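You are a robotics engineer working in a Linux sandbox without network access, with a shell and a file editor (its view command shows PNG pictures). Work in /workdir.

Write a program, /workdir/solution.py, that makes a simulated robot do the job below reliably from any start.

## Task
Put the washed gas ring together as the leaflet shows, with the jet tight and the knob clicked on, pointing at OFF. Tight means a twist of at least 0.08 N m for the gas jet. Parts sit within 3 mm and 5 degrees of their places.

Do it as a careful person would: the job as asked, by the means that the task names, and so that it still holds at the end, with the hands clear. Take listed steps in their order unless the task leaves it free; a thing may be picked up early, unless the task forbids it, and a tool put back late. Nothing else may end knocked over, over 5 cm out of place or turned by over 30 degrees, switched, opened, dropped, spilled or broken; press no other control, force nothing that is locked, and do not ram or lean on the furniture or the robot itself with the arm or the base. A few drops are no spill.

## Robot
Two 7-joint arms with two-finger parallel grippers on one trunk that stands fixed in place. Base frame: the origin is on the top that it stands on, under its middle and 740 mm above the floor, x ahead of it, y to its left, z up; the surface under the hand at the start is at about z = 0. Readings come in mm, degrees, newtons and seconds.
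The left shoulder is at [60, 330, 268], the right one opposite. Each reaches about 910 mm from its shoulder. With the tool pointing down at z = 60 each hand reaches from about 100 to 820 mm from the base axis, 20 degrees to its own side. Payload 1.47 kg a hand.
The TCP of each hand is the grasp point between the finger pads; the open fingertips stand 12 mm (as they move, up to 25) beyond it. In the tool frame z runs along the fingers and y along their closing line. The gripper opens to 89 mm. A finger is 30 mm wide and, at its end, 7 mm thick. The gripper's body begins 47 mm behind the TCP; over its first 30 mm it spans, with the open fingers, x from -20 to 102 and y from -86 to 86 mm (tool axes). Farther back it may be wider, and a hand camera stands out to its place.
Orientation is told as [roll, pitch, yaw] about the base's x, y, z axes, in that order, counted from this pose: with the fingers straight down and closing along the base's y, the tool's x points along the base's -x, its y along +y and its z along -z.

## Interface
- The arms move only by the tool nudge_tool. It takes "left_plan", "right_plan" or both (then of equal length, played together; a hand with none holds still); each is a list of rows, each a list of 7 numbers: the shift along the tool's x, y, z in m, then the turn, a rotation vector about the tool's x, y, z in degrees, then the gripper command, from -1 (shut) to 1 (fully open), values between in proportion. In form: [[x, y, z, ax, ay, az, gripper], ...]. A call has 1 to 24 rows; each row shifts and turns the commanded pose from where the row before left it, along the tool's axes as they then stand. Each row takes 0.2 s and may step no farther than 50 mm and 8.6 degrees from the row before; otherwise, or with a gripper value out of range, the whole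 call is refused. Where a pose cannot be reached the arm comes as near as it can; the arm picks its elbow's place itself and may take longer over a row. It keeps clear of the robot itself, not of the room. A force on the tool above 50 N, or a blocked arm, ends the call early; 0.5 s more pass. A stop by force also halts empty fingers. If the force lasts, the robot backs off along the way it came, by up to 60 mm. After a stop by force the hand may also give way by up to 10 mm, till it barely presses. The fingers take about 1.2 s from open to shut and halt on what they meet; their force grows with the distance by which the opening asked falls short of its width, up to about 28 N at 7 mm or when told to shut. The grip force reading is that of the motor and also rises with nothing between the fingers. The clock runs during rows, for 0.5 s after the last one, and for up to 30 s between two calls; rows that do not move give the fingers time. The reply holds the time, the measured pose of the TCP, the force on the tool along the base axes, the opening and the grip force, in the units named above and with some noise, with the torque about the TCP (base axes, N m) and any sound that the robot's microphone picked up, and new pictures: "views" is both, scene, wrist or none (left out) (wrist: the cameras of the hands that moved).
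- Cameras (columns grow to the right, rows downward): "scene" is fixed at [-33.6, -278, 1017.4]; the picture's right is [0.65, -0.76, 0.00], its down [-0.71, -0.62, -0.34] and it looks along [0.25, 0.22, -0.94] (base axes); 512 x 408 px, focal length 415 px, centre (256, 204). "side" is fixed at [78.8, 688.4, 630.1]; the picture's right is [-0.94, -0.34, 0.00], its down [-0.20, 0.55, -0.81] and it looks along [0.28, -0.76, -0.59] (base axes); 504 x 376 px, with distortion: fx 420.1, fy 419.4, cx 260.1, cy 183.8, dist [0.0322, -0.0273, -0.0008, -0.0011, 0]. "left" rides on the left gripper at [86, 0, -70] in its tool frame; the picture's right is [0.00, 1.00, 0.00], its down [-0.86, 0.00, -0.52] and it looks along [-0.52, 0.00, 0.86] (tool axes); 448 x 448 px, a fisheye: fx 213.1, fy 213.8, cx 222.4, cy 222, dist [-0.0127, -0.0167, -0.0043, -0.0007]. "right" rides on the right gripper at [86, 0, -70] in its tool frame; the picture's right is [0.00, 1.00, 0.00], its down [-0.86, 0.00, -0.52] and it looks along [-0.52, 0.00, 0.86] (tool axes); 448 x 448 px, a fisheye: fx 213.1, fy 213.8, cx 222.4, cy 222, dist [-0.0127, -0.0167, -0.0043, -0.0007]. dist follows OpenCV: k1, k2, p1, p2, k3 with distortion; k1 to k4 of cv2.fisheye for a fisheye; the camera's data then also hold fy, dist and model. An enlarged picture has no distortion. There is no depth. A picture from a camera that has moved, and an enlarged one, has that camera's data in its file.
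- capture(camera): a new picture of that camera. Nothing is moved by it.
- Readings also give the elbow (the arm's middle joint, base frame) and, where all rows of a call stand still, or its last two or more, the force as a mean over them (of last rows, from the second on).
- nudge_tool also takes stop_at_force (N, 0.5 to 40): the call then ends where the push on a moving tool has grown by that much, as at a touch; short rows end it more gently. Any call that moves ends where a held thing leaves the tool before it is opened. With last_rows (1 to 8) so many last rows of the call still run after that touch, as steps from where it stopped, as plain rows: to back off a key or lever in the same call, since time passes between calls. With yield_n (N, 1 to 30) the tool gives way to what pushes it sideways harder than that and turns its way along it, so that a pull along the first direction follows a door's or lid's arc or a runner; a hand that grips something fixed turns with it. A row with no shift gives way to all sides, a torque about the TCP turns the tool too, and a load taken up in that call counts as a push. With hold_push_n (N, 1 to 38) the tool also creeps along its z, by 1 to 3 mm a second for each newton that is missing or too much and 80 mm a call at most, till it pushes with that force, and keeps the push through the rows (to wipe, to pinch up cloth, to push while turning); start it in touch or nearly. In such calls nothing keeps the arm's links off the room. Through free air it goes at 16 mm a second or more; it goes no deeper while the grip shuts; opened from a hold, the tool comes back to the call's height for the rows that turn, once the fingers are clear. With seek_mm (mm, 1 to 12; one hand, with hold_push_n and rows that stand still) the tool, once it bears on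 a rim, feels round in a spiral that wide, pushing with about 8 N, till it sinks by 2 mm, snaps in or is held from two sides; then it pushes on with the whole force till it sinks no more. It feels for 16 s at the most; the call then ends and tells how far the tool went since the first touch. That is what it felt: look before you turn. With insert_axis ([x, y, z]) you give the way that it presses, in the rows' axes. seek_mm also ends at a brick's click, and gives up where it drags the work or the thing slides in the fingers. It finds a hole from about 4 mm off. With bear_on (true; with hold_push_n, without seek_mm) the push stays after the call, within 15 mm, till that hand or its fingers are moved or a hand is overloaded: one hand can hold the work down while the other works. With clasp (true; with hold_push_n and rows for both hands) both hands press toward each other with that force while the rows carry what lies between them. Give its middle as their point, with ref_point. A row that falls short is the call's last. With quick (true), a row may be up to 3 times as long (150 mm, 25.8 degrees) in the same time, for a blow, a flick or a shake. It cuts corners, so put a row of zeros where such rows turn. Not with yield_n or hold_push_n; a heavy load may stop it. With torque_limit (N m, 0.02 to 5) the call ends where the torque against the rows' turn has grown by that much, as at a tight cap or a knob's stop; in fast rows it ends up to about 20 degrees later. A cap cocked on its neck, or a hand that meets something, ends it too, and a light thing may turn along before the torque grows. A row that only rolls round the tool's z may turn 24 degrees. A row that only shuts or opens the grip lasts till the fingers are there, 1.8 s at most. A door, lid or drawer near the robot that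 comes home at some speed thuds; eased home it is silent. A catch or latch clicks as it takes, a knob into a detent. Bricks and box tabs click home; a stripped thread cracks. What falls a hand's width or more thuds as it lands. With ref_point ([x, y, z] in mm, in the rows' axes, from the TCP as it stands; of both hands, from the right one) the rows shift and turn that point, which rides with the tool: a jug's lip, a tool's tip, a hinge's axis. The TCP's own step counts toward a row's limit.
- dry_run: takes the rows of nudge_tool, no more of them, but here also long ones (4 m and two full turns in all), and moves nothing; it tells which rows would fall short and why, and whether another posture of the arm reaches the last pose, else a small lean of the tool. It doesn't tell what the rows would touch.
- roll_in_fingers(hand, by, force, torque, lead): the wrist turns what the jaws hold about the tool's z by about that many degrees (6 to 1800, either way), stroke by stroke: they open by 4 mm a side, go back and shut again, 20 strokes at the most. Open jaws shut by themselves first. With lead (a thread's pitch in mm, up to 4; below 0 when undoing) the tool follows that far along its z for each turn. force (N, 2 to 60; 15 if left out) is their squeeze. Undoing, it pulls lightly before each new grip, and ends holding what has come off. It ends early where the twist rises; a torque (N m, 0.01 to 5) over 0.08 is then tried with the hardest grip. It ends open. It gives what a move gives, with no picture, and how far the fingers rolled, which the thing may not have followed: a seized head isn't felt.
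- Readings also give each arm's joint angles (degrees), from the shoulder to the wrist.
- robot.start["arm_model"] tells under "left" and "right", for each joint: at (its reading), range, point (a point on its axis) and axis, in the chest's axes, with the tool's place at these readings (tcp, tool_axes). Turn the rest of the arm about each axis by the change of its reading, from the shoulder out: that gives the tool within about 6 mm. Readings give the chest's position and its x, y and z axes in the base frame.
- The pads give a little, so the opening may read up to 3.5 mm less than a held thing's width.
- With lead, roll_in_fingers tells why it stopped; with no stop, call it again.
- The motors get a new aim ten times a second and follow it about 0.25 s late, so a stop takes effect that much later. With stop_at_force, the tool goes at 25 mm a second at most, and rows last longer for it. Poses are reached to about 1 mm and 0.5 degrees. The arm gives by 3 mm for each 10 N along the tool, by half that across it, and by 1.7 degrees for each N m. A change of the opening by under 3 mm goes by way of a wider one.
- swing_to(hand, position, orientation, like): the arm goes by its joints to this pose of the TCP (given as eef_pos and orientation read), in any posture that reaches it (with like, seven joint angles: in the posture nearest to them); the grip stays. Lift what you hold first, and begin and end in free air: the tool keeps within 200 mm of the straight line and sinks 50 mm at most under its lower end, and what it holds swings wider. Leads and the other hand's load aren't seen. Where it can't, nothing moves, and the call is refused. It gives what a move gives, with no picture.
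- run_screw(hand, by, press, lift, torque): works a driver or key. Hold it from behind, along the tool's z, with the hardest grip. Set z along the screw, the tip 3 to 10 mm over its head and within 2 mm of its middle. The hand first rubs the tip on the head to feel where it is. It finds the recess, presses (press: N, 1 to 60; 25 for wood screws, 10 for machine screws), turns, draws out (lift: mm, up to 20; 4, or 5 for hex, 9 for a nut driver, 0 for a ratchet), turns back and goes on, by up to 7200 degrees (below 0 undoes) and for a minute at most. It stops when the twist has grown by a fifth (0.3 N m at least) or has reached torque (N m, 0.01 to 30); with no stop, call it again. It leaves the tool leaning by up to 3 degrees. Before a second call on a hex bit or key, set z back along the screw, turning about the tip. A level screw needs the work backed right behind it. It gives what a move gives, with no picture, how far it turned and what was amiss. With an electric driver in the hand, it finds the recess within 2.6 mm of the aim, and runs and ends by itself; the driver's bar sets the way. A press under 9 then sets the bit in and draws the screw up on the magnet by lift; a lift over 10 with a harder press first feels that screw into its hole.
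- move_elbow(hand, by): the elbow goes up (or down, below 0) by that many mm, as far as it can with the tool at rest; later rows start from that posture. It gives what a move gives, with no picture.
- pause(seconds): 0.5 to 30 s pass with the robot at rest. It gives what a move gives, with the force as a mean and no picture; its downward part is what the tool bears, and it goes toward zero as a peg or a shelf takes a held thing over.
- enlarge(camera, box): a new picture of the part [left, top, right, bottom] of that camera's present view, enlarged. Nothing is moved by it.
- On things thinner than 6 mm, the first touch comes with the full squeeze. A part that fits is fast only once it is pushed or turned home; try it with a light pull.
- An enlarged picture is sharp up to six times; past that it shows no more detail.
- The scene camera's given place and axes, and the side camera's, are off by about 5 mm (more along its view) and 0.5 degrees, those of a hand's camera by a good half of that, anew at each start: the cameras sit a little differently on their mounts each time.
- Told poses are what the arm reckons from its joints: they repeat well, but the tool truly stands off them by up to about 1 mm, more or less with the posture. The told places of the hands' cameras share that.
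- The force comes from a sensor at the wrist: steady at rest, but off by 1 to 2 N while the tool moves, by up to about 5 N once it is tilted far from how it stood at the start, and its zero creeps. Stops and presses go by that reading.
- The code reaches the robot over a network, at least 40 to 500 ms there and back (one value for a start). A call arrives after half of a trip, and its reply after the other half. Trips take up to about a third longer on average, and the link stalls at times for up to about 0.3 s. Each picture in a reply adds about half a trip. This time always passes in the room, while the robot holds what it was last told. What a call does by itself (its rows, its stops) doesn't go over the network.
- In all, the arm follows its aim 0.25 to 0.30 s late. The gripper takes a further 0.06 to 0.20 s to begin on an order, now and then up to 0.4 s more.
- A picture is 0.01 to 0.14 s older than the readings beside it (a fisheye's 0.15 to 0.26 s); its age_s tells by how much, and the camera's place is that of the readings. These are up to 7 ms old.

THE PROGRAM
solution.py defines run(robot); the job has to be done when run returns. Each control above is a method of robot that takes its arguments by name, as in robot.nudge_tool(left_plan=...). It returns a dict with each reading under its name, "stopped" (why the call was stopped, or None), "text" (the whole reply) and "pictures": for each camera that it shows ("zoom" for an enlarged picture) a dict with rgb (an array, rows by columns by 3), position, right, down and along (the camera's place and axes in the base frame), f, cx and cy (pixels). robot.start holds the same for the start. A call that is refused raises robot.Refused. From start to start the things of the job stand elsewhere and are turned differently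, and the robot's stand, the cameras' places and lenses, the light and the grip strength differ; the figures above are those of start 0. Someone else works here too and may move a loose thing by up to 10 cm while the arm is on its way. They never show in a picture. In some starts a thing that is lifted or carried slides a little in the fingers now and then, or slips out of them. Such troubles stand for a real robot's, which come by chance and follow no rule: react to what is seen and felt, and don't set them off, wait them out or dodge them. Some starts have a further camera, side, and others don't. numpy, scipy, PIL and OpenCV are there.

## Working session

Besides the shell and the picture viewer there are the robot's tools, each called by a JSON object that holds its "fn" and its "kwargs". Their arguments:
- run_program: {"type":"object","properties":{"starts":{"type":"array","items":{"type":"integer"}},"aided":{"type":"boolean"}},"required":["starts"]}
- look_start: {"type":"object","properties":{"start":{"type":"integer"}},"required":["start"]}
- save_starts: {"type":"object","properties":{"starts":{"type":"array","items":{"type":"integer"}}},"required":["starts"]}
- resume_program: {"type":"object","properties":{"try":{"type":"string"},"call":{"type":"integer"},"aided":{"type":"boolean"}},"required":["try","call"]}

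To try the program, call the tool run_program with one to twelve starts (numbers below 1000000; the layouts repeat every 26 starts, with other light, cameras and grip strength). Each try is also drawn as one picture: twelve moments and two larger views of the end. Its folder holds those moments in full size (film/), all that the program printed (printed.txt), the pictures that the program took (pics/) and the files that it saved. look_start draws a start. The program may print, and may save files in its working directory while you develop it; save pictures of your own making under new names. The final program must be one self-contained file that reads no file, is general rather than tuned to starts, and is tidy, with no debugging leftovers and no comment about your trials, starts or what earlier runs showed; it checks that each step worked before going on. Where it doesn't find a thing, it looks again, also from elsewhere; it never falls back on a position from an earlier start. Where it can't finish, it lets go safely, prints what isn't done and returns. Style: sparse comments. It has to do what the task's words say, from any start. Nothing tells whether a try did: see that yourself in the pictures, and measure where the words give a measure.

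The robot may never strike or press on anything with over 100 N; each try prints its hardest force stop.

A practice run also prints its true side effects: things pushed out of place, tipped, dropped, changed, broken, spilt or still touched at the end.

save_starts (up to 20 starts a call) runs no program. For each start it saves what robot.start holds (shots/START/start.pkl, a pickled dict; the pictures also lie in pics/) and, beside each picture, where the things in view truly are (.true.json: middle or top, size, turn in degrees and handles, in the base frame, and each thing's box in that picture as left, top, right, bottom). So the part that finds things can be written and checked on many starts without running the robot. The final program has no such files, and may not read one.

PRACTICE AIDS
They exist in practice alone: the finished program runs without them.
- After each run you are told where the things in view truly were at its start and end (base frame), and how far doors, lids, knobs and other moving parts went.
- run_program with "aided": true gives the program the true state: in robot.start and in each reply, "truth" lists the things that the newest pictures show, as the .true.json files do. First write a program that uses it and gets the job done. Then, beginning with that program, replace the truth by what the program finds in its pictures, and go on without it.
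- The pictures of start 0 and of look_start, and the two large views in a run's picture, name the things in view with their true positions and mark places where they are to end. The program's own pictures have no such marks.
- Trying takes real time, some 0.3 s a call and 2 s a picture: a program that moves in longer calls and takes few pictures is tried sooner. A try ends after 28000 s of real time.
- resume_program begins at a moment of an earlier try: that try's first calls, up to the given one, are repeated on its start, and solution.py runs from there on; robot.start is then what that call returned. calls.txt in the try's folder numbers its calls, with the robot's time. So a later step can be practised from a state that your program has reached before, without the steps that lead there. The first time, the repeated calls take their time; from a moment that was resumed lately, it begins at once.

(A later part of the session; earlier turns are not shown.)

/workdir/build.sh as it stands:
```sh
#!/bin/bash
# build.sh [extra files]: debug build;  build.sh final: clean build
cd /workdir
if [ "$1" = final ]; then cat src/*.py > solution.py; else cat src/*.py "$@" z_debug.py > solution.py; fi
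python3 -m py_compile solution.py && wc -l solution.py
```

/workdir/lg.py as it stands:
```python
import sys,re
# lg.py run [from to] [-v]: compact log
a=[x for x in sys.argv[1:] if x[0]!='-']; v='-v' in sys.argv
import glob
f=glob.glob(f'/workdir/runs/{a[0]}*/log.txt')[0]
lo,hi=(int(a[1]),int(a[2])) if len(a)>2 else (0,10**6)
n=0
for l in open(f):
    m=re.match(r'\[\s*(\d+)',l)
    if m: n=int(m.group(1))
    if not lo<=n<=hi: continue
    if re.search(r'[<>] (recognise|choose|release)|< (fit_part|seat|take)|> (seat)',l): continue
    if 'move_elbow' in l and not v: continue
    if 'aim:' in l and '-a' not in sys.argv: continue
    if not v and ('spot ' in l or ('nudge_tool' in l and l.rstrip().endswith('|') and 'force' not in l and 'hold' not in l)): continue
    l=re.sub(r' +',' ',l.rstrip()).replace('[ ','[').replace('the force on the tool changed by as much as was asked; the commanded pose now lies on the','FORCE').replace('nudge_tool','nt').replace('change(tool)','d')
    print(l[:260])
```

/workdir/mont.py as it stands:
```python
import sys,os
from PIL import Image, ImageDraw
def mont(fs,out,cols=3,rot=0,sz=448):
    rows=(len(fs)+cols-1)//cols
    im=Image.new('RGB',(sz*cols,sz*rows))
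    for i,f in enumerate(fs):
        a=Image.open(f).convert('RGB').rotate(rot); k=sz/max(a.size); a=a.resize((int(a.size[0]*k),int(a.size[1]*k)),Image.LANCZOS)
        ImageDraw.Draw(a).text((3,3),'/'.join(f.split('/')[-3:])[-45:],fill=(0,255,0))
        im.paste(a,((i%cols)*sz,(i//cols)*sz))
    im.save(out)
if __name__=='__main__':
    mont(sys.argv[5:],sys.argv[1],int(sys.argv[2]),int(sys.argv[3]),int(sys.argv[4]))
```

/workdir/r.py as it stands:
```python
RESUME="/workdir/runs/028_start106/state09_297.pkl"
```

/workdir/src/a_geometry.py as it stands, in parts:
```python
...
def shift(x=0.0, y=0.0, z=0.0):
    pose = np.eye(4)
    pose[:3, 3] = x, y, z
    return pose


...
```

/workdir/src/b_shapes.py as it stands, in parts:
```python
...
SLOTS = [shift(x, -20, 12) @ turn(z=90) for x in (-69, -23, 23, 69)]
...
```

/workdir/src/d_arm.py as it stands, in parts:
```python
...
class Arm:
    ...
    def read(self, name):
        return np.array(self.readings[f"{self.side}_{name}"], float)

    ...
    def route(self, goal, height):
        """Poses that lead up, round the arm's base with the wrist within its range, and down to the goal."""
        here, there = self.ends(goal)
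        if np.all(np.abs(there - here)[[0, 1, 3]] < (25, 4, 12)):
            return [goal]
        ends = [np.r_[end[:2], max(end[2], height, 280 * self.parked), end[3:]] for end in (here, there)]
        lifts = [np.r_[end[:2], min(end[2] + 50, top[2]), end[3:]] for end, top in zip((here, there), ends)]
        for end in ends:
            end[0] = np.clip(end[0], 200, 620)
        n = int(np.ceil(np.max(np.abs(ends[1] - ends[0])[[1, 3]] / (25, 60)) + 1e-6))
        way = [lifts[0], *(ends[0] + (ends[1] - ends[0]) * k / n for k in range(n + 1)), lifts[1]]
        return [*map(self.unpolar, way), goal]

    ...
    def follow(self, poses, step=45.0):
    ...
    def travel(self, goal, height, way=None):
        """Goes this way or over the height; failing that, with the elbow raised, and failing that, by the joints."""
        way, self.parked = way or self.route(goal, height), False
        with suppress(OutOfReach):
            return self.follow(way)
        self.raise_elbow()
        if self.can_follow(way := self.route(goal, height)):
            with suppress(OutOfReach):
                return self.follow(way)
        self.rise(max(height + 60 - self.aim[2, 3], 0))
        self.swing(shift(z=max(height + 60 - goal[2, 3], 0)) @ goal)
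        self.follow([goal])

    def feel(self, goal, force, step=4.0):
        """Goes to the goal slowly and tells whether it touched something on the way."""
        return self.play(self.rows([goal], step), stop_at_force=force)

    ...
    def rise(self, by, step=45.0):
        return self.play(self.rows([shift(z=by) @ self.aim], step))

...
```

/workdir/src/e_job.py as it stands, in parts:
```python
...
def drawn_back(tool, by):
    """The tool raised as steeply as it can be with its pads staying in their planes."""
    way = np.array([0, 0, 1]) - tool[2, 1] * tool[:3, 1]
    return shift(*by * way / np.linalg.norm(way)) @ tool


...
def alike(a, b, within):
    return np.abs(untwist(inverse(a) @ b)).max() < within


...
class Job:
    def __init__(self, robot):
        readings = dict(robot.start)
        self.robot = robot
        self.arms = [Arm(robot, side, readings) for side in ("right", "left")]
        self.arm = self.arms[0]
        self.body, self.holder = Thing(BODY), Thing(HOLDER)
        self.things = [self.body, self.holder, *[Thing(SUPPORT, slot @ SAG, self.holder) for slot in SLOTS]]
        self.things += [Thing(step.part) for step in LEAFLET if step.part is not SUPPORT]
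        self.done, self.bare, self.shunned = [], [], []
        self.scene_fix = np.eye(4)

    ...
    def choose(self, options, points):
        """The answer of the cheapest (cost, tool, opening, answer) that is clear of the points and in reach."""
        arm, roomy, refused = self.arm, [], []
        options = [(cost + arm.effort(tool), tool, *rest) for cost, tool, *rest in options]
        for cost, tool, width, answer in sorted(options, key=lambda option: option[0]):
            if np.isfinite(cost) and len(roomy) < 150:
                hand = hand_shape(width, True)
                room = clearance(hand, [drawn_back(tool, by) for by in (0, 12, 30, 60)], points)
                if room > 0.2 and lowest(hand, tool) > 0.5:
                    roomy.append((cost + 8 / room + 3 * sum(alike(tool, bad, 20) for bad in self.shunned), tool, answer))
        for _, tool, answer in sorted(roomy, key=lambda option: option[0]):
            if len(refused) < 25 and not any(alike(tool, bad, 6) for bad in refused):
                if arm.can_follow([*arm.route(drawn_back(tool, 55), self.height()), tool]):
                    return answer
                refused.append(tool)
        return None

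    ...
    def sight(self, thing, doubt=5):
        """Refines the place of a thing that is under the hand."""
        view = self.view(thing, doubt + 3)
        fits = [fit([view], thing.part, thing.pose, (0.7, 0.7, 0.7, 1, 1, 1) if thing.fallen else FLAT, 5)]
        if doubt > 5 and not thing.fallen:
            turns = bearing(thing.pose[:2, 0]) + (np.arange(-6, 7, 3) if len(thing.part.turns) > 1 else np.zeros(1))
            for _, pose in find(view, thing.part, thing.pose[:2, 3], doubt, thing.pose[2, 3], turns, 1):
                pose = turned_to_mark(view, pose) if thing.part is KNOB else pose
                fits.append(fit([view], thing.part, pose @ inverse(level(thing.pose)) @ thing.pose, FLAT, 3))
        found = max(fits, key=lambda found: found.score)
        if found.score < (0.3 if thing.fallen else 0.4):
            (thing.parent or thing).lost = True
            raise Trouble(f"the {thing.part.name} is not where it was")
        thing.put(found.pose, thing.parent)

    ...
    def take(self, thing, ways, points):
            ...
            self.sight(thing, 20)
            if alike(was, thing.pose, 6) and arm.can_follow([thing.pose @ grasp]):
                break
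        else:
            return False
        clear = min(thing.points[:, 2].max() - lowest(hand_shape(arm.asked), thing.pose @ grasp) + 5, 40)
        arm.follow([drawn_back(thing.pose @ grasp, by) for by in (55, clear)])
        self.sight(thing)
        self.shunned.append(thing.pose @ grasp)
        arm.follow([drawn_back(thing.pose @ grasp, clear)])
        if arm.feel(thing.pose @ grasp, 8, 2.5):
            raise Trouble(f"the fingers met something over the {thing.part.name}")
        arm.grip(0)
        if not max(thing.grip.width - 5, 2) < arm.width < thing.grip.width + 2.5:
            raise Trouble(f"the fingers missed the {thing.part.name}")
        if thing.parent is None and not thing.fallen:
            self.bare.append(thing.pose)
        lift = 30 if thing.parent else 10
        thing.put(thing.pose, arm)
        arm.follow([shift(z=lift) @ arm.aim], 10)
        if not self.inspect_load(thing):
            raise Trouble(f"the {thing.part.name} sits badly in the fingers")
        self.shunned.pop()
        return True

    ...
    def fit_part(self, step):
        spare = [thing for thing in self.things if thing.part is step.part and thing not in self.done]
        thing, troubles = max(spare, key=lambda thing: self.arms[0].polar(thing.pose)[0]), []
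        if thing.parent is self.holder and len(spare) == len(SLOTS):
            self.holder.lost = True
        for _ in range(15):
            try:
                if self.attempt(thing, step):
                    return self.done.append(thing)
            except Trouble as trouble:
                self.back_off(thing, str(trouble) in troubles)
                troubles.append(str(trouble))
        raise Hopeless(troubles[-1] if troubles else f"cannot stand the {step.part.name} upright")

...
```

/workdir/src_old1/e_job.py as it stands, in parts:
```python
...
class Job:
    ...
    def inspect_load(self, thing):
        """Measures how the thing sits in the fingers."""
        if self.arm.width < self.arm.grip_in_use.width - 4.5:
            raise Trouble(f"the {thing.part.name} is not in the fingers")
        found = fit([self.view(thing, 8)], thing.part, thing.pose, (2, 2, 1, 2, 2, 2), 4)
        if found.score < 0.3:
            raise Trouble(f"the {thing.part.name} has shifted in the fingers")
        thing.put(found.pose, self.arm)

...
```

View /workdir/runs/030_start148/film.png

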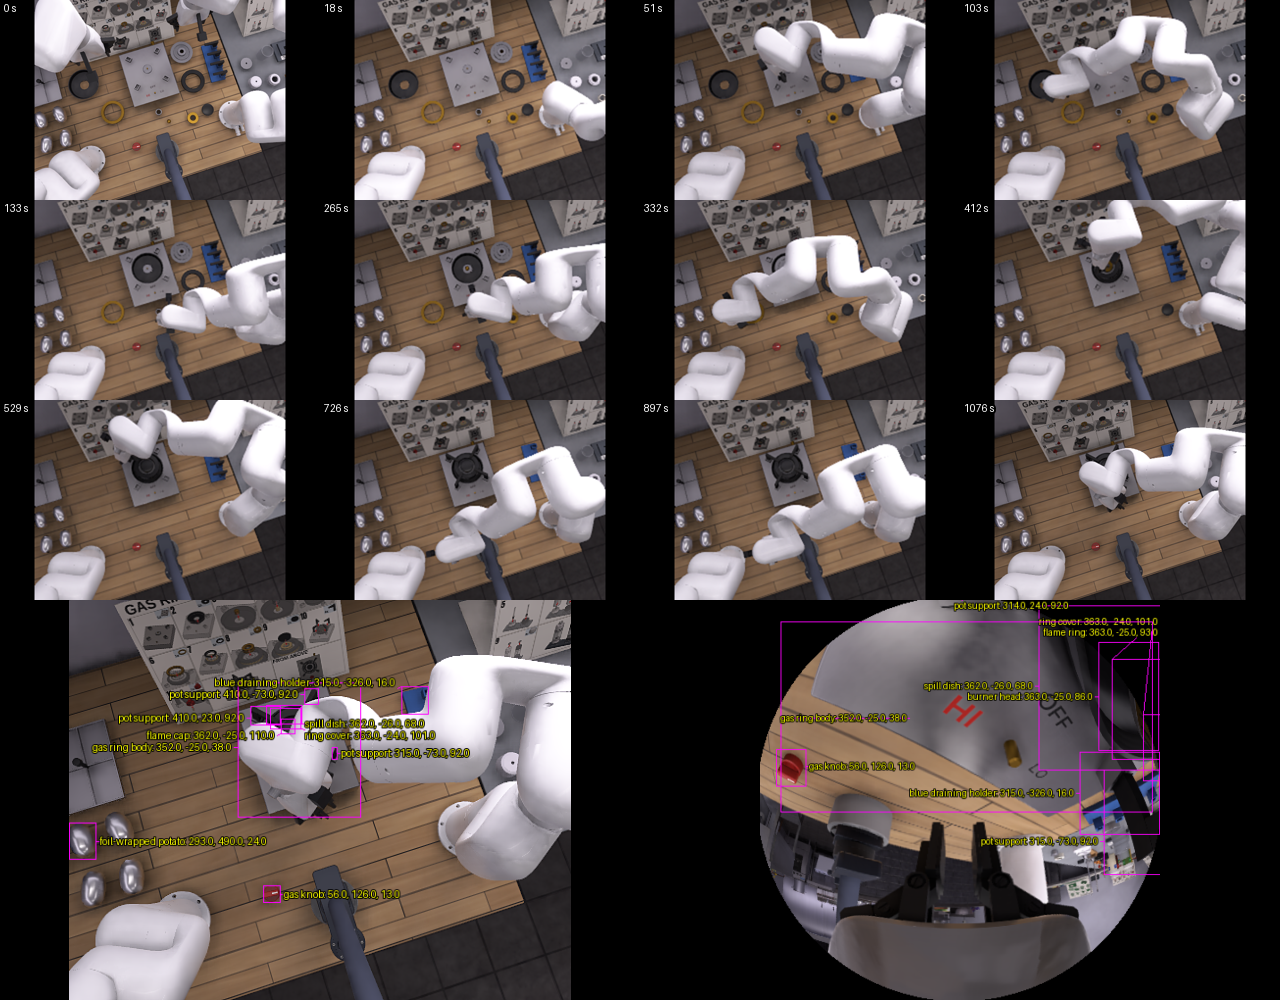

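```bash
cd /workdir && python3 lg.py 030_start136 205 229 -v | cut -c1-250 | grep -v "dry_run" | head -40; python3 lg.py 030_start134 30 100 -v | cut -c1-200 | grep -E "FIT|TROUBLE|spot|TOOK" | head -40
```

```text
[211 394.9] > bring_out inner crown[187.59 -442.83 -0. 0. -0. 0. ]
[212 394.9] move_elbow r 0 {'hand': 'right', 'by': 300} [370. -374.3 163.2] [0.1 0.2 -89.9] F [-0.1 -0.1 -0.2] T [0.01 0. -0.01] w 29.6 E 552 | right hand out of reach, approached as far as the arm can: row 1
[212 399.2] > take inner crown[187.59 -442.83 -0. 0. -0. 0. ] . .
[214 399.2] nt r 24 [188.4 -443.8 82.1] [-0.1 -14.9 138.3] F [0.2 0. -0.1] T [0. 0.04 0.02] w 59.7 E 513 |
[215 407.3] FIT sight inner crown score 0.79 n 269 d [-0.06 -0.85 0.02 -0. -0. -0.01] in body [-224.97 -66.9 -0.01 -0. -0. -0.25]
[215 407.3] FIT sight inner crown score 0.79 n 269 d [-0.81 -0.16 0.21 -0. -0. -0.01] in body [-224.97 -66.9 -0.01 -0. -0. -0.25]
[217 407.3] nt r 3 [190.1 -443. 45.2] [-0.1 -14.9 138.3] F [-0.2 -0.2 -0.3] T [0.03 -0.02 0.01] w 59.7 E 535 |
[218 409.1] FIT sight inner crown score 0.82 n 237 d [0.16 -0.05 -0.04 0. 0. 0. ] in body [-224.81 -66.97 -0.01 -0. -0. -0.25]
[219 409.1] nt r 2 [190.2 -443. 45.3] [-0.1 -14.9 138.3] F [0. -0.2 -0.1] T [0.02 0.01 0.02] w 59.7 E 535 |
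[220 410.6] nt r 8 {'stop_at_force': 8} [189.5 -443.3 26.8] [-0.1 -14.9 138.3] F [0.1 -0.2 -0.2] T [0.03 0.03 0.02] w 59.7 E 548 |
[221 412.9] nt r 1 [189.5 -443.3 26.9] [0. -14.9 138.3] F [0.1 -0.4 -0.1] T [0.03 0.05 0.02] w 49.8 E 548 |
[222 414.7] nt r 3 [189.9 -443.9 36.7] [0. -14.9 138.3] F [0.1 -0.2 -1.4] T [0.04 0.03 0.01] w 49.8 E 542 |
[223 416.0] FIT inspect_load inner crown score 0.79 n 236 d [-0.38 -0.2 0.31 -0.01 -0.2 0. ] in body [-224.61 -67.12 9.59 0.12 0.15 -0.25]
[223 416.0] TOOK inner crown w 50 z 8 tool tilt 15 part tilt 0
[223 416.0] > set_down inner crown[188.47 -442.38 9.59 0.12 0.15 0.01]
[226 416.0] nt r 24 [294.3 -146.6 43.1] [0.3 -13.8 -123.1] F [0. 0.4 0.2] T [-0.01 0.07 -0.03] w 0.0 E 541 | stops so far: 1, the hardest at 50 N stopped in row 24 (right hand): the force on the tool passed its limit at 50 N (the readings are from af
[226 424.3] ! TROUBLE in set_down the right arm was stopped (stopped in row 24 (right hand): the force on the tool passed its limit at 50 N (the readings are from after the stop); the commanded pose is now the measured one)
[226 424.3] ! TROUBLE in bring_out the right arm was stopped (stopped in row 24 (right hand): the force on the tool passed its limit at 50 N (the readings are from after the stop); the commanded pose is now the measured one)
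[226 424.3] > back_off inner crown[293.41 -147.88 15.96 -0.2 -1.06 98.68] False
[227 424.3] nt r 1 [294.2 -147.5 43.4] [0.3 -13.8 -123.1] F [0. -0.2 -0.2] T [0.03 0.02 -0.03] w 59.3 E 541 | stops so far: 1, the hardest at 50 N
[228 425.9] nt r 3 [294.4 -147.7 72.8] [0.4 -13.7 -123.1] F [0.1 0. -0.6] T [0. 0.05 -0.03] w 59.3 E 538 | stops so far: 1, the hardest at 50 N
[229 427.2] move_elbow r 0 {'hand': 'right', 'by': 300} [294.3 -147.7 72.6] [0.3 -13.8 -123.1] F [0.1 0.1 -0.5] T [-0.02 0.04 -0.03] w 59.3 E 555 | right hand out of reach, approached as far as the arm can: row 1 stops so far: 1, the hardest at 50 N
[229 428.4] < back_off inner crown[293.41 -147.88 15.96 -0.2 -1.06 98.68] = None
[229 428.4] > search .
[229 428.4] < search = None
[229 428.4] > trace inner crown[293.41 -147.88 15.96 -0.2 -1.06 98.68]
[229 428.4] > hand_views [293.3 -147.95 0. ] 3 150 0.0
[39 110.6] spot draining holder [(0.35, [315.0, -379.0, -0.0, -177.0]), (0.58, [315.0, -377.0, -0.0, 3.0])]
[39 110.6] spot ring cover [(0.6, [316.0, -265.0, -0.0, 0.0])]
[44 123.5] FIT sight spill dish score 0.44 n 388 d [1.44 -1.53 -0.43 0. -0. 0. ] in body [27.72 227.59 -0. -0. 0. -0.09]
[44 123.5] FIT sight spill dish score 0.44 n 389 d [-0.5 -1.06 -0.31 0. -0. 0.01] in body [27.67 227.58 -0. -0. 0. -0.09]
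[47 125.8] FIT sight spill dish score 0.10 n 371 d [-1.42 4.09 1.18 -0. -0. 0. ] in body [32.07 228.47 -0. -0. 0. -0.09]
[47 125.8] ! TROUBLE in take the spill dish is not where it was
[52 133.3] spot spill dish [(0.55, [507.0, 216.0, -0.0, 0.0])]
[56 139.3] FIT sight spill dish score 0.41 n 389 d [-0.23 -0.66 -0.19 0. -0. 0.01] in body [95.3 289.94 -0. -0. 0. -0.09]
[56 139.3] FIT sight spill dish score 0.41 n 389 d [-1.6 -0.34 -0.1 0. -0. 0.01] in body [95.28 289.92 -0. -0. 0. -0.09]
[59 141.6] FIT sight spill dish score 0.39 n 375 d [-0.11 0.06 0.02 0. -0. 0.01] in body [95.42 289.97 -0. -0. 0. -0.1 ]
[59 141.6] ! TROUBLE in take the spill dish is not where it was
[76 186.4] FIT sight spill dish score 0.42 n 388 d [-0.39 -0.99 -0.29 0. -0. 0.01] in body [95.51 289.82 -0. -0. 0. 15.65]
[76 186.4] FIT sight spill dish score 0.42 n 388 d [-0.36 -1.04 -0.3 0. -0. 0.01] in body [95.47 289.78 -0. -0. 0. 15.65]
[79 188.7] FIT sight spill dish score 0.37 n 374 d [-0.19 0.74 0.21 0. -0. 0.01] in body [95.84 290.48 -0. -0. 0. 15.65]
[79 188.7] ! TROUBLE in take the spill dish is not where it was
[96 234.1] FIT sight spill dish score 0.44 n 389 d [-0.46 -0.86 -0.25 0. -0. 0.01] in body [95.51 290.06 -0. -0. 0. 16.07]
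[96 234.1] FIT sight spill dish score 0.44 n 389 d [-1.72 -0.19 -0.05 0. -0. 0.01] in body [95.5 290.06 -0. -0. 0. 16.07]
[99 236.4] FIT sight spill dish score 0.40 n 378 d [0.29 -0.42 -0.12 0. 0. -0. ] in body [95.04 289.82 -0. -0. 0. 16.07]
[99 236.4] ! TROUBLE in take the spill dish is not where it was
```

```bash
cd /workdir && python3 lg.py 030_start134 100 200 -v | cut -c1-160 | grep -E "FIT|TROUBLE|spot|TOOK" | head -30; R=runs/030_start134; python3 mont.py m.png 3 0 560 $R/f044_sight_dish.jpg $R/f047_sight_dish.jpg $R/f059_sight_dish.jpg; python3 - <<'E'
import re,glob,collections,numpy as np
R=collections.defaultdict(list)
for f in glob.glob('/workdir/runs/0[23][80]_start*/log.txt'):
    best={}
    for l in open(f):
        m=re.match(r'\[\s*(\d+).*FIT (\w+) (.*) score ([\d.]+)',l)
        if m: k=(m[1],m[2],m[3]); best[k]=max(best.get(k,0),float(m[4]))
    for (n,w,p),s in best.items(): R[w,p].append((s,f[22:-8],n))
for k,v in sorted(R.items()):
    v.sort(); print(k,len(v),'med',v[len(v)//2][0],[(s,f[5:]) for s,f,n in v[:5]])
E
```

```text
[116 280.6] FIT sight spill dish score 0.46 n 388 d [-0.2 -0.77 -0.22 0. -0.01 0.03] in body [95.24 290.07 -0. -0. 0. 16.74]
[116 280.6] FIT sight spill dish score 0.46 n 388 d [-0.19 -0.78 -0.22 0. -0.01 0.03] in body [95.22 290.07 -0. -0. 0. 16.74]
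[119 282.9] FIT sight spill dish score 0.39 n 374 d [-0.15 -0.54 -0.15 0. 0. -0.01] in body [95.11 289.51 -0. -0. 0. 16.75]
[119 282.9] ! TROUBLE in take the spill dish is not where it was
[136 328.9] FIT sight spill dish score 0.46 n 389 d [0.03 -0.46 -0.13 0. -0. 0.01] in body [95.36 290.35 -0. -0. 0. 17.4 ]
[136 328.9] FIT sight spill dish score 0.47 n 389 d [0.03 -0.48 -0.14 0. -0. 0.01] in body [95.34 290.34 -0. -0. 0. 17.4 ]
[139 331.1] FIT sight spill dish score 0.38 n 372 d [-0.12 -0.55 -0.16 0. -0. 0.01] in body [95.19 289.78 -0. -0. 0. 17.39]
[139 331.1] ! TROUBLE in take the spill dish is not where it was
[156 376.7] FIT sight spill dish score 0.42 n 389 d [-0.19 -0.81 -0.23 0. -0. 0. ] in body [95.4 290.3 -0. -0. 0. 30.65]
[156 376.7] FIT sight spill dish score 0.43 n 389 d [0.18 0.47 0.13 0. -0. 0.01] in body [95.36 290.24 -0. -0. 0. 30.65]
[159 379.0] FIT sight spill dish score 0.38 n 376 d [-0.16 -0.18 -0.05 0. -0. 0.02] in body [95.47 290.01 -0. -0. 0. 30.63]
[159 379.0] ! TROUBLE in take the spill dish is not where it was
[176 424.9] FIT sight spill dish score 0.46 n 388 d [-0.36 -0.24 -0.07 0. -0. 0.01] in body [95.65 290.46 -0. -0. -0. -59.99]
[176 424.9] FIT sight spill dish score 0.46 n 388 d [-0.36 -0.24 -0.07 0. -0. 0.01] in body [95.65 290.46 -0. -0. 0. -59.99]
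[179 427.2] FIT sight spill dish score 0.36 n 375 d [0.09 0.16 0.05 0. -0. 0. ] in body [95.61 290.65 -0. -0. -0. -60. ]
[179 427.2] ! TROUBLE in take the spill dish is not where it was
[196 472.7] FIT sight spill dish score 0.40 n 390 d [-0.18 -0.94 -0.27 0. -0. 0.01] in body [95.19 289.9 -0. -0. 0. 9.67]
[196 472.7] FIT sight spill dish score 0.40 n 388 d [-0.83 1.67 0.48 -0. 0. 0. ] in body [93.85 289.37 -0. 0. 0. 9.67]
[199 475.0] FIT sight spill dish score 0.35 n 374 d [-0.35 0.66 0.19 0. -0. 0. ] in body [95.75 290.43 -0. -0. 0. 9.66]
[199 475.0] ! TROUBLE in take the spill dish is not where it was
('inspect_load', 'burner head') 44 med 0.67 [(0.55, ''), (0.58, ''), (0.58, ''), (0.59, ''), (0.6, '')]
('inspect_load', 'flame cap') 65 med 0.76 [(0.58, ''), (0.62, ''), (0.63, ''), (0.64, ''), (0.66, '')]
('inspect_load', 'flame ring') 44 med 0.77 [(0.69, ''), (0.7, ''), (0.7, ''), (0.72, ''), (0.72, '')]
('inspect_load', 'gas jet') 50 med 0.9 [(0.84, ''), (0.85, ''), (0.85, ''), (0.85, ''), (0.87, '')]
('inspect_load', 'gas knob') 77 med 0.9 [(0.7, ''), (0.73, ''), (0.83, ''), (0.83, ''), (0.83, '')]
('inspect_load', 'inner crown') 69 med 0.83 [(0.72, ''), (0.74, ''), (0.74, ''), (0.75, ''), (0.76, '')]
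('inspect_load', 'mixing tube') 58 med 0.85 [(0.78, ''), (0.78, ''), (0.78, ''), (0.8, ''), (0.8, '')]
('inspect_load', 'pot support') 213 med 0.75 [(0.44, ''), (0.5, ''), (0.51, ''), (0.52, ''), (0.55, '')]
('inspect_load', 'ring cover') 44 med 0.7 [(0.62, ''), (0.64, ''), (0.64, ''), (0.65, ''), (0.65, '')]
('inspect_load', 'spill dish') 44 med 0.68 [(0.51, ''), (0.52, ''), (0.56, ''), (0.58, ''), (0.58, '')]
('is_seated', 'burner head') 22 med 0.7 [(0.53, ''), (0.59, ''), (0.61, ''), (0.63, ''), (0.64, '')]
('is_seated', 'flame cap') 22 med 0.8 [(0.73, ''), (0.74, ''), (0.74, ''), (0.75, ''), (0.76, '')]
('is_seated', 'flame ring') 22 med 0.75 [(0.54, ''), (0.67, ''), (0.68, ''), (0.7, ''), (0.71, '')]
('is_seated', 'gas jet') 22 med 0.9 [(0.86, ''), (0.86, ''), (0.86, ''), (0.87, ''), (0.87, '')]
('is_seated', 'gas knob') 18 med 0.82 [(0.74, ''), (0.76, ''), (0.78, ''), (0.78, ''), (0.79, '')]
('is_seated', 'inner crown') 22 med 0.85 [(0.77, ''), (0.8, ''), (0.81, ''), (0.81, ''), (0.82, '')]
('is_seated', 'mixing tube') 22 med 0.84 [(0.76, ''), (0.76, ''), (0.78, ''), (0.81, ''), (0.81, '')]
('is_seated', 'pot support') 80 med 0.74 [(0.63, ''), (0.65, ''), (0.65, ''), (0.66, ''), (0.67, '')]
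('is_seated', 'ring cover') 22 med 0.66 [(0.57, ''), (0.63, ''), (0.63, ''), (0.63, ''), (0.64, '')]
('is_seated', 'spill dish') 22 med 0.76 [(0.72, ''), (0.74, ''), (0.74, ''), (0.74, ''), (0.75, '')]
('sight', 'burner head') 46 med 0.68 [(0.08, ''), (0.44, ''), (0.5, ''), (0.53, ''), (0.54, '')]
('sight', 'draining holder') 20 med 0.23 [(0.2, ''), (0.21, ''), (0.21, ''), (0.22, ''), (0.22, '')]
('sight', 'flame cap') 68 med 0.63 [(0.44, ''), (0.45, ''), (0.47, ''), (0.5, ''), (0.51, '')]
('sight', 'flame ring') 46 med 0.61 [(0.15, ''), (0.41, ''), (0.44, ''), (0.45, ''), (0.46, '')]
('sight', 'gas jet') 52 med 0.89 [(0.8, ''), (0.8, ''), (0.81, ''), (0.81, ''), (0.82, '')]
('sight', 'gas knob') 75 med 0.79 [(0.65, ''), (0.66, ''), (0.68, ''), (0.69, ''), (0.7, '')]
('sight', 'gas ring body') 278 med 0.71 [(0.53, ''), (0.53, ''), (0.53, ''), (0.56, ''), (0.56, '')]
('sight', 'inner crown') 70 med 0.75 [(0.61, ''), (0.62, ''), (0.63, ''), (0.63, ''), (0.63, '')]
('sight', 'mixing tube') 60 med 0.78 [(0.22, ''), (0.6, ''), (0.61, ''), (0.63, ''), (0.64, '')]
('sight', 'pot support') 184 med 0.84 [(0.1, ''), (0.23, ''), (0.3, ''), (0.41, ''), (0.5, '')]
('sight', 'ring cover') 44 med 0.63 [(0.46, ''), (0.5, ''), (0.5, ''), (0.51, ''), (0.52, '')]
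('sight', 'spill dish') 68 med 0.47 [(0.1, ''), (0.11, ''), (0.35, ''), (0.36, ''), (0.37, '')]
```

View /workdir/m.png

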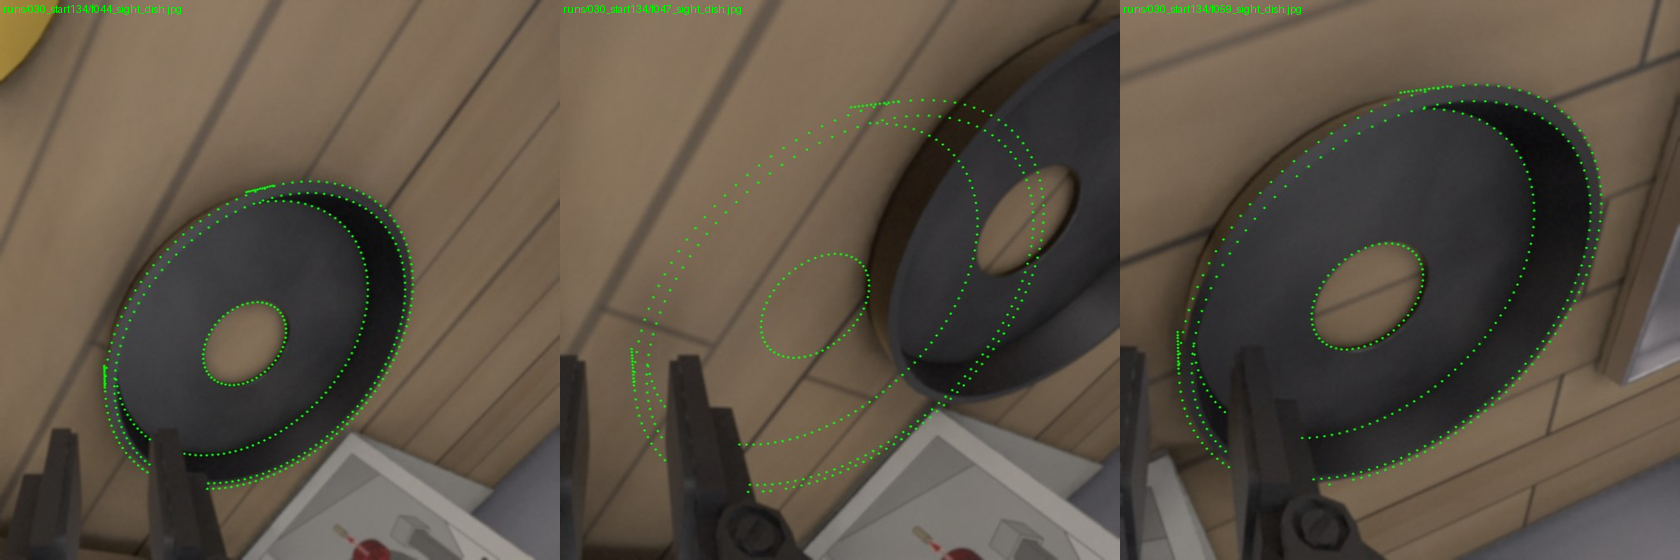

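```bash
cd /workdir && python3 - <<'E'
import re,glob,collections,numpy as np
for f in sorted(glob.glob('/workdir/runs/0[23][580]_start*/log.txt')):
    best={}
    for l in open(f):
        m=re.match(r'\[\s*(\d+).*FIT (sight) (.*) score ([\d.]+)',l)
        if m: k=(m[1],m[3]); best[k]=max(best.get(k,0),float(m[4]))
    x=[(n,p.split()[-1],s) for (n,p),s in best.items() if 0.18<s<0.43 and 'holder' not in p and not ('134' in f and 'dish' in p)]
    if x: print(f[14:-8],x)
E
python3 lg.py 030_start135 272 300 -v | cut -c1-220 | head -24
```

```text
025_start52 [('255', 'cap', 0.4)]
025_start62 [('34', 'dish', 0.41)]
025_start64 [('37', 'dish', 0.42), ('103', 'tube', 0.4), ('225', 'cap', 0.29), ('327', 'support', 0.34), ('409', 'support', 0.21), ('419', 'support', 0.24), ('429', 'support', 0.19), ('449', 'support', 0.25), ('459', 'support', 0.21)]
025_start66 [('261', 'cap', 0.4), ('274', 'cap', 0.42)]
025_start73 [('215', 'cap', 0.4)]
028_start112 [('88', 'tube', 0.22)]
028_start117 [('350', 'support', 0.23), ('699', 'support', 0.41), ('702', 'support', 0.3)]
030_start130 [('134', 'ring', 0.41)]
030_start135 [('37', 'dish', 0.4)]
030_start152 [('37', 'dish', 0.4)]
[272 596.5] nt r 3 [472. -84.2 171.7] [-0.2 0.3 134.7] F [0.1 -0.2 -0.2] T [0.04 0. 0.01] w 16.8 E 555 |
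[272 598.0] > is_seated pot support[477.07 -90.51 57.32 -0.51 0.56 134.72] pot support
[273 598.0] FIT is_seated pot support score 0.77 n 140 d [-0.46 -0.69 -1.32 -0.08 1.11 -0.02] in body [65.22 -64.24 58.82 -2.44 1.13 135. ]
[273 598.0] < is_seated pot support[477.17 -90.64 57.5 -1.18 0.49 134.95] = .
[273 598.0] < finish pot support[477.17 -90.64 57.5 -1.18 0.49 134.95] = None
[273 598.0] > fit_part pot support
[273 598.0] > search .
[273 598.0] < search = None
[274 598.0] move_elbow r 0 {'hand': 'right', 'by': 300} [471.9 -84.1 171.4] [-0.2 0.3 134.7] F [-0.2 0. -0.3] T [0.01 -0.04 0. ] w 16.8 E 555 | right hand out of reach, approached as far as the arm can: row 1
[274 599.9] > take pot support[225.31 -362.67 11.5 -0.78 0.79 89.22] . .
[276 599.9] nt r 14 [224.2 -353. 141.8] [0.6 0.7 89.1] F [0.3 0. -0.1] T [0.01 0.02 0. ] w 25.5 E 414 |
[277 604.0] FIT sight pot support score 0.82 n 136 d [-0.38 0.04 0. 0. -0. 0.08] in body [-186.64 -336.89 11.49 -0.78 0.79 89.18]
[277 604.0] FIT sight pot support score 0.82 n 136 d [0.73 0.02 -0. 0. -0. 0.08] in body [-186.63 -336.88 11.51 -0.78 0.79 89.18]
[279 604.0] nt r 3 [224.9 -352.9 112.4] [0.5 0.9 89.1] F [0.2 0. -0.2] T [0. 0.01 0.01] w 25.5 E 408 |
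[280 606.9] FIT sight pot support score 0.84 n 136 d [-0.18 -0.34 -0. -0. 0. -0.01] in body [-186.29 -336.71 11.5 -0.78 0.79 89.19]
[281 606.9] nt r 2 [224.9 -352.9 112.5] [0.5 0.8 89.1] F [0.1 -0.2 0. ] T [0.04 0. 0. ] w 25.5 E 408 |
[282 608.9] nt r 11 {'stop_at_force': 8} [224.9 -352.9 112.5] [0.5 0.8 89.1] F [0.3 0. -0.2] T [0. 0.02 0.01] w 25.5 E 408 |
[283 612.0] nt r 1 [224.9 -352.9 112.5] [0.5 0.8 89.1] F [0.3 -0.3 0. ] T [0.06 0.02 0.01] w 0.0 E 408 |
[283 613.7] ! TROUBLE in take the fingers missed the pot support
[283 613.7] > back_off pot support[225.62 -362.11 11.51 -0.78 0.79 89.15] False
[284 613.7] nt r 1 [224.9 -352.9 112.4] [0.5 0.8 89.1] F [0.4 -0.1 0. ] T [0.03 0.05 0.01] w 26.1 E 408 |
[285 615.7] nt r 2 [225.2 -352.8 142.7] [0.4 0.8 89.1] F [0.2 -0.2 -0.1] T [0.03 0. 0. ] w 26.1 E 399 |
[286 617.0] move_elbow r 0 {'hand': 'right', 'by': 300} [225.2 -352.6 142. ] [0.5 0.7 89.1] F [-0.1 0. -0.3] T [0.01 -0.03 0. ] w 26.1 E 414 | right hand out of reach, approached as far as the arm can: row 1
[286 618.5] < back_off pot support[225.62 -362.11 11.51 -0.78 0.79 89.15] = None
```

```bash
cd /workdir && python3 lg.py 030_start135 278 283 -v -a | cut -c1-420;  python3 lg.py 030_start135 286 310 -v | cut -c1-200 | grep -v FIT | head -30; grep -E "^28[0-3] " runs/030_start135/calls.txt
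```

```text
[279 604.0] nt r 3 [224.9 -352.9 112.4] [0.5 0.9 89.1] F [0.2 0. -0.2] T [0. 0.01 0.01] w 25.5 E 408 |
[279 606.9] aim: step [-0.17 0.04 0.23] miss [-0.35 0.03 0.4 ] [0.11 0.47 -0.04]
[280 606.9] FIT sight pot support score 0.84 n 136 d [-0.18 -0.34 -0. -0. 0. -0.01] in body [-186.29 -336.71 11.5 -0.78 0.79 89.19]
[281 606.9] nt r 2 [224.9 -352.9 112.5] [0.5 0.8 89.1] F [0.1 -0.2 0. ] T [0.04 0. 0. ] w 25.5 E 408 |
[281 608.9] aim: step [-0.22 -0. 0.22] miss [-0.63 -0.09 0.52] [0.21 0.47 -0.05]
[282 608.9] nt r 11 {'stop_at_force': 8} [224.9 -352.9 112.5] [0.5 0.8 89.1] F [0.3 0. -0.2] T [0. 0.02 0.01] w 25.5 E 408 |
[282 612.0] aim: step [-0.86 -0.1 26.29] miss [-0. -0. 0.] [0. 0. -0.]
[283 612.0] nt r 1 [224.9 -352.9 112.5] [0.5 0.8 89.1] F [0.3 -0.3 0. ] T [0.06 0.02 0.01] w 0.0 E 408 |
[283 613.7] aim: step [-0. -0. 0.] miss [-0. -0. 0.] [0. 0. -0.]
[283 613.7] ! TROUBLE in take the fingers missed the pot support
[283 613.7] > back_off pot support[225.62 -362.11 11.51 -0.78 0.79 89.15] False
[286 617.0] move_elbow r 0 {'hand': 'right', 'by': 300} [225.2 -352.6 142. ] [0.5 0.7 89.1] F [-0.1 0. -0.3] T [0.01 -0.03 0. ] w 26.1 E 414 | right hand out of reach, approached as far as the arm can
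[286 618.5] < back_off pot support[225.62 -362.11 11.51 -0.78 0.79 89.15] = None
[286 618.5] > search ['draining holder']
[286 618.5] > hand_views [248.58 -342.98]
[288 618.5] nt r 11 [263.2 -369. 249.2] [0. -0.1 119.9] F [-0.2 -0.1 -0.2] T [0.01 -0.04 0. ] w 88.7 E 469 |
[289 622.0] < hand_views = .
[289 622.0] spot draining holder [(0.75, [248.0, -343.0, -0.0, -1.0])]
[289 622.0] < search = None
[290 622.0] move_elbow r 0 {'hand': 'right', 'by': 300} [263.2 -368.9 249.2] [0. -0.1 119.9] F [0.1 0. 0. ] T [0.01 0.01 0.01] w 88.7 E 469 | right hand out of reach, approached as far as the arm can:
[290 625.5] > take pot support[225.27 -362.29 11.51 -0.78 0.79 89.08] . .
[292 625.5] nt r 9 [225. -352.6 141.4] [-0.1 0.9 89. ] F [-0.1 -0.2 -0.4] T [0.04 -0.03 0. ] w 25.2 E 409 |
[295 629.5] nt r 3 [226.1 -352.2 111.7] [-0.1 0.9 89.1] F [0.1 -0.2 -0.2] T [0.05 -0.01 0.01] w 25.5 E 311 |
[297 633.2] nt r 2 [226.2 -352.3 111.8] [-0.1 0.9 89.1] F [-0.2 -0.2 -0.4] T [0.05 -0.05 0.01] w 25.5 E 310 |
[298 635.3] nt r 11 {'stop_at_force': 8} [225.9 -352.9 86.7] [-0.1 0.9 89.1] F [0.3 0. -0.3] T [0.01 0.04 0. ] w 25.2 E 316 |
[299 638.4] nt r 1 [225.9 -352.9 86.8] [-0.1 1. 89.1] F [0.2 -0.3 0. ] T [0.03 -0.01 0. ] w 9.9 E 316 |
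[300 640.1] nt r 4 [225.8 -352.5 116.4] [-0.1 0.9 89.1] F [-0.1 0. -1.5] T [0.01 -0.02 0.01] w 9.9 E 309 |
[301 641.9] TOOK pot support w 10 z 50 tool tilt 1 part tilt 1
[301 641.9] > insert pot support[225.45 -361.37 40.74 -0.74 1.15 88.99] gas ring body[412.17 -25.54 -0. -0. 0. -0.04] . 19 0 5
[304 641.9] nt r 24 [374.7 -112.6 194.6] [-0.2 0.9 -108.3] F [0.4 -0.1 -1.6] T [0.03 0.04 0. ] w 9.9 E 389 |
[305 649.3] nt r 11 [352.2 33.7 163.9] [-0.2 0.6 -44.7] F [0.1 -0.1 -1.6] T [0.03 0.01 0.01] w 9.9 E 369 |
[308 652.5] nt r 2 [353.6 33.2 163.7] [-0.5 1. -44.3] F [0.1 0. -1.4] T [0.02 0.01 0.01] w 9.9 E 367 |
[309 655.4] nt r 3 {'stop_at_force': 8} [353.5 33.5 154. ] [-0.5 1. -44.3] F [0.1 -0.1 -1.5] T [0.02 0.01 0.01] w 9.9 E 364 |
[310 657.0] nt r 24 {'stop_at_force': 8} [353.3 33.8 132.7] [-0.3 0.7 -44.4] F [2.5 -1.5 3. ] T [-0.06 -0.2 -0.01] w 9.9 E 358 |
280 607.3 s enlarge
281 608.9 s nudge_tool
282 612.0 s nudge_tool
283 613.7 s nudge_tool
```

```bash
cd /workdir && cat > ed.py <<'E'
class F:
    def __init__(s,p): s.p=p; s.t=open(p).read()
    def rep(s,a,b):
        assert s.t.count(a)==1,(s.t.count(a),a)
        s.t=s.t.replace(a,b); open(s.p,'w').write(s.t)
E
python3 - <<'E'
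from ed import F
f=F('src/d_arm.py')
f.rep('''        for end in ends:
            end[0] = np.clip(end[0], 200, 620)
''','''        for end in ends:  # well within reach, and ahead of the robot's post and other arm
            end[0] = np.clip(end[0], 200, 620)
            end[1] = max(end[1], -78) if self.side == "left" else min(end[1], 78)
''')
f.rep('''        self.rise(max(height + 60 - self.aim[2, 3], 0))
''','''        self.follow([shift(z=max(height + 60 - self.aim[2, 3], 0)) @ self.aim])
''')
f=F('src/e_job.py')
f.rep("if found.score < (0.3 if thing.fallen else 0.4):","if found.score < 0.3:")
f.rep('''        self.shunned.append(thing.pose @ grasp)
        arm.follow([drawn_back(thing.pose @ grasp, clear)])
        if arm.feel(thing.pose @ grasp, 8, 2.5):
''','''        goal = thing.pose @ grasp
        self.tried.append(goal)
        arm.follow([drawn_back(goal, clear)])
        if arm.feel(goal, 8, 2.5) or not alike(arm.pose, goal, 2.5) and arm.feel(goal, 8, 45):
''')
f.rep('''        self.shunned.pop()
''','')
f.rep("self.done, self.bare, self.shunned = [], [], []","self.done, self.bare, self.tried = [], [], []")
f.rep("3 * sum(alike(tool, bad, 20) for bad in self.shunned)","3 * sum(alike(tool, old, 20) for old in self.tried)")
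f.rep('''        if thing.parent is self.holder and len(spare) == len(SLOTS):
''','''        self.tried.clear()
        if thing.parent is self.holder and len(spare) == len(SLOTS):
''')
E
ls runs/030_start148/state12*; echo 'RESUME="/workdir/runs/030_start148/state12_353.pkl"' > r.py && ./build.sh r.py
```

```text
runs/030_start148/state12_353.pkl
1861 solution.py
```

{"fn": "resume_program", "kwargs": {"try": "030_start148", "call": 353}}

```text
start 148: the program ran to its end; ended at 697 s after 26 calls; force stops 0; side effects: none; picture: runs/031_start148/film.png
truly, at the start (base frame, mm): spill dish middle [395.0, 270.0, 10.0], turned -84.0 degrees; mixing tube middle [170.0, -16.0, 15.0], turned -41.0 degrees; burner head middle [406.0, -202.0, 12.0], turned -84.0 degrees; flame ring middle [233.0, 180.0, 6.0], turned 106.0 degrees; ring cover middle [260.0, -208.0, 7.0], turned -87.0 degrees; inner crown middle [101.0, -153.0, 8.0], turned 97.0 degrees; flame cap middle [115.0, -229.0, 8.0], turned -170.0 degrees; pot support middle [247.0, -319.0, 47.0], turned -93.0 degrees; pot support middle [293.0, -321.0, 47.0], turned -93.0 degrees; pot support middle [338.0, -324.0, 47.0], turned -93.0 degrees; pot support middle [384.0, -327.0, 47.0], turned -93.0 degrees; gas jet middle [118.0, -47.0, 10.0], turned 98.0 degrees; gas knob middle [55.0, 122.0, 13.0], turned 176.0 degrees; blue draining holder middle [315.0, -326.0, 16.0], turned -93.0 degrees; gas ring body middle [352.0, -25.0, 38.0], turned -90.0 degrees; leaflet middle [588.0, 13.0, 133.0], turned -90.0 degrees
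truly, at the end (base frame, mm): spill dish middle [362.0, -26.0, 68.0], turned -112.0 degrees; mixing tube middle [363.0, -24.0, 79.0], turned -57.0 degrees; burner head middle [363.0, -25.0, 86.0], turned -55.0 degrees; flame ring middle [363.0, -25.0, 93.0], turned 61.0 degrees; ring cover middle [363.0, -24.0, 101.0], turned -73.0 degrees; inner crown middle [362.0, -25.0, 100.0], turned 22.0 degrees; flame cap middle [362.0, -25.0, 110.0], turned 145.0 degrees; pot support middle [314.0, -73.0, 92.0], turned -135.0 degrees; pot support middle [314.0, 23.0, 92.0], turned 135.0 degrees; pot support middle [410.0, -72.0, 92.0], turned -45.0 degrees; pot support middle [410.0, 23.0, 92.0], turned 45.0 degrees; gas jet middle [362.0, -25.0, 74.0], turned 68.0 degrees; gas knob middle [250.0, -25.0, 73.0], turned -90.0 degrees; mill spindle middle [138.0, -647.0, 88.0], turned -90.0 degrees; foil-wrapped potato middle [293.0, 490.0, 24.0], turned 6.0 degrees; blue roasting pan middle [330.0, 715.0, 26.0], turned -90.0 degrees
```

```bash
cd /workdir && ./build.sh
```

```text
1860 solution.py
```

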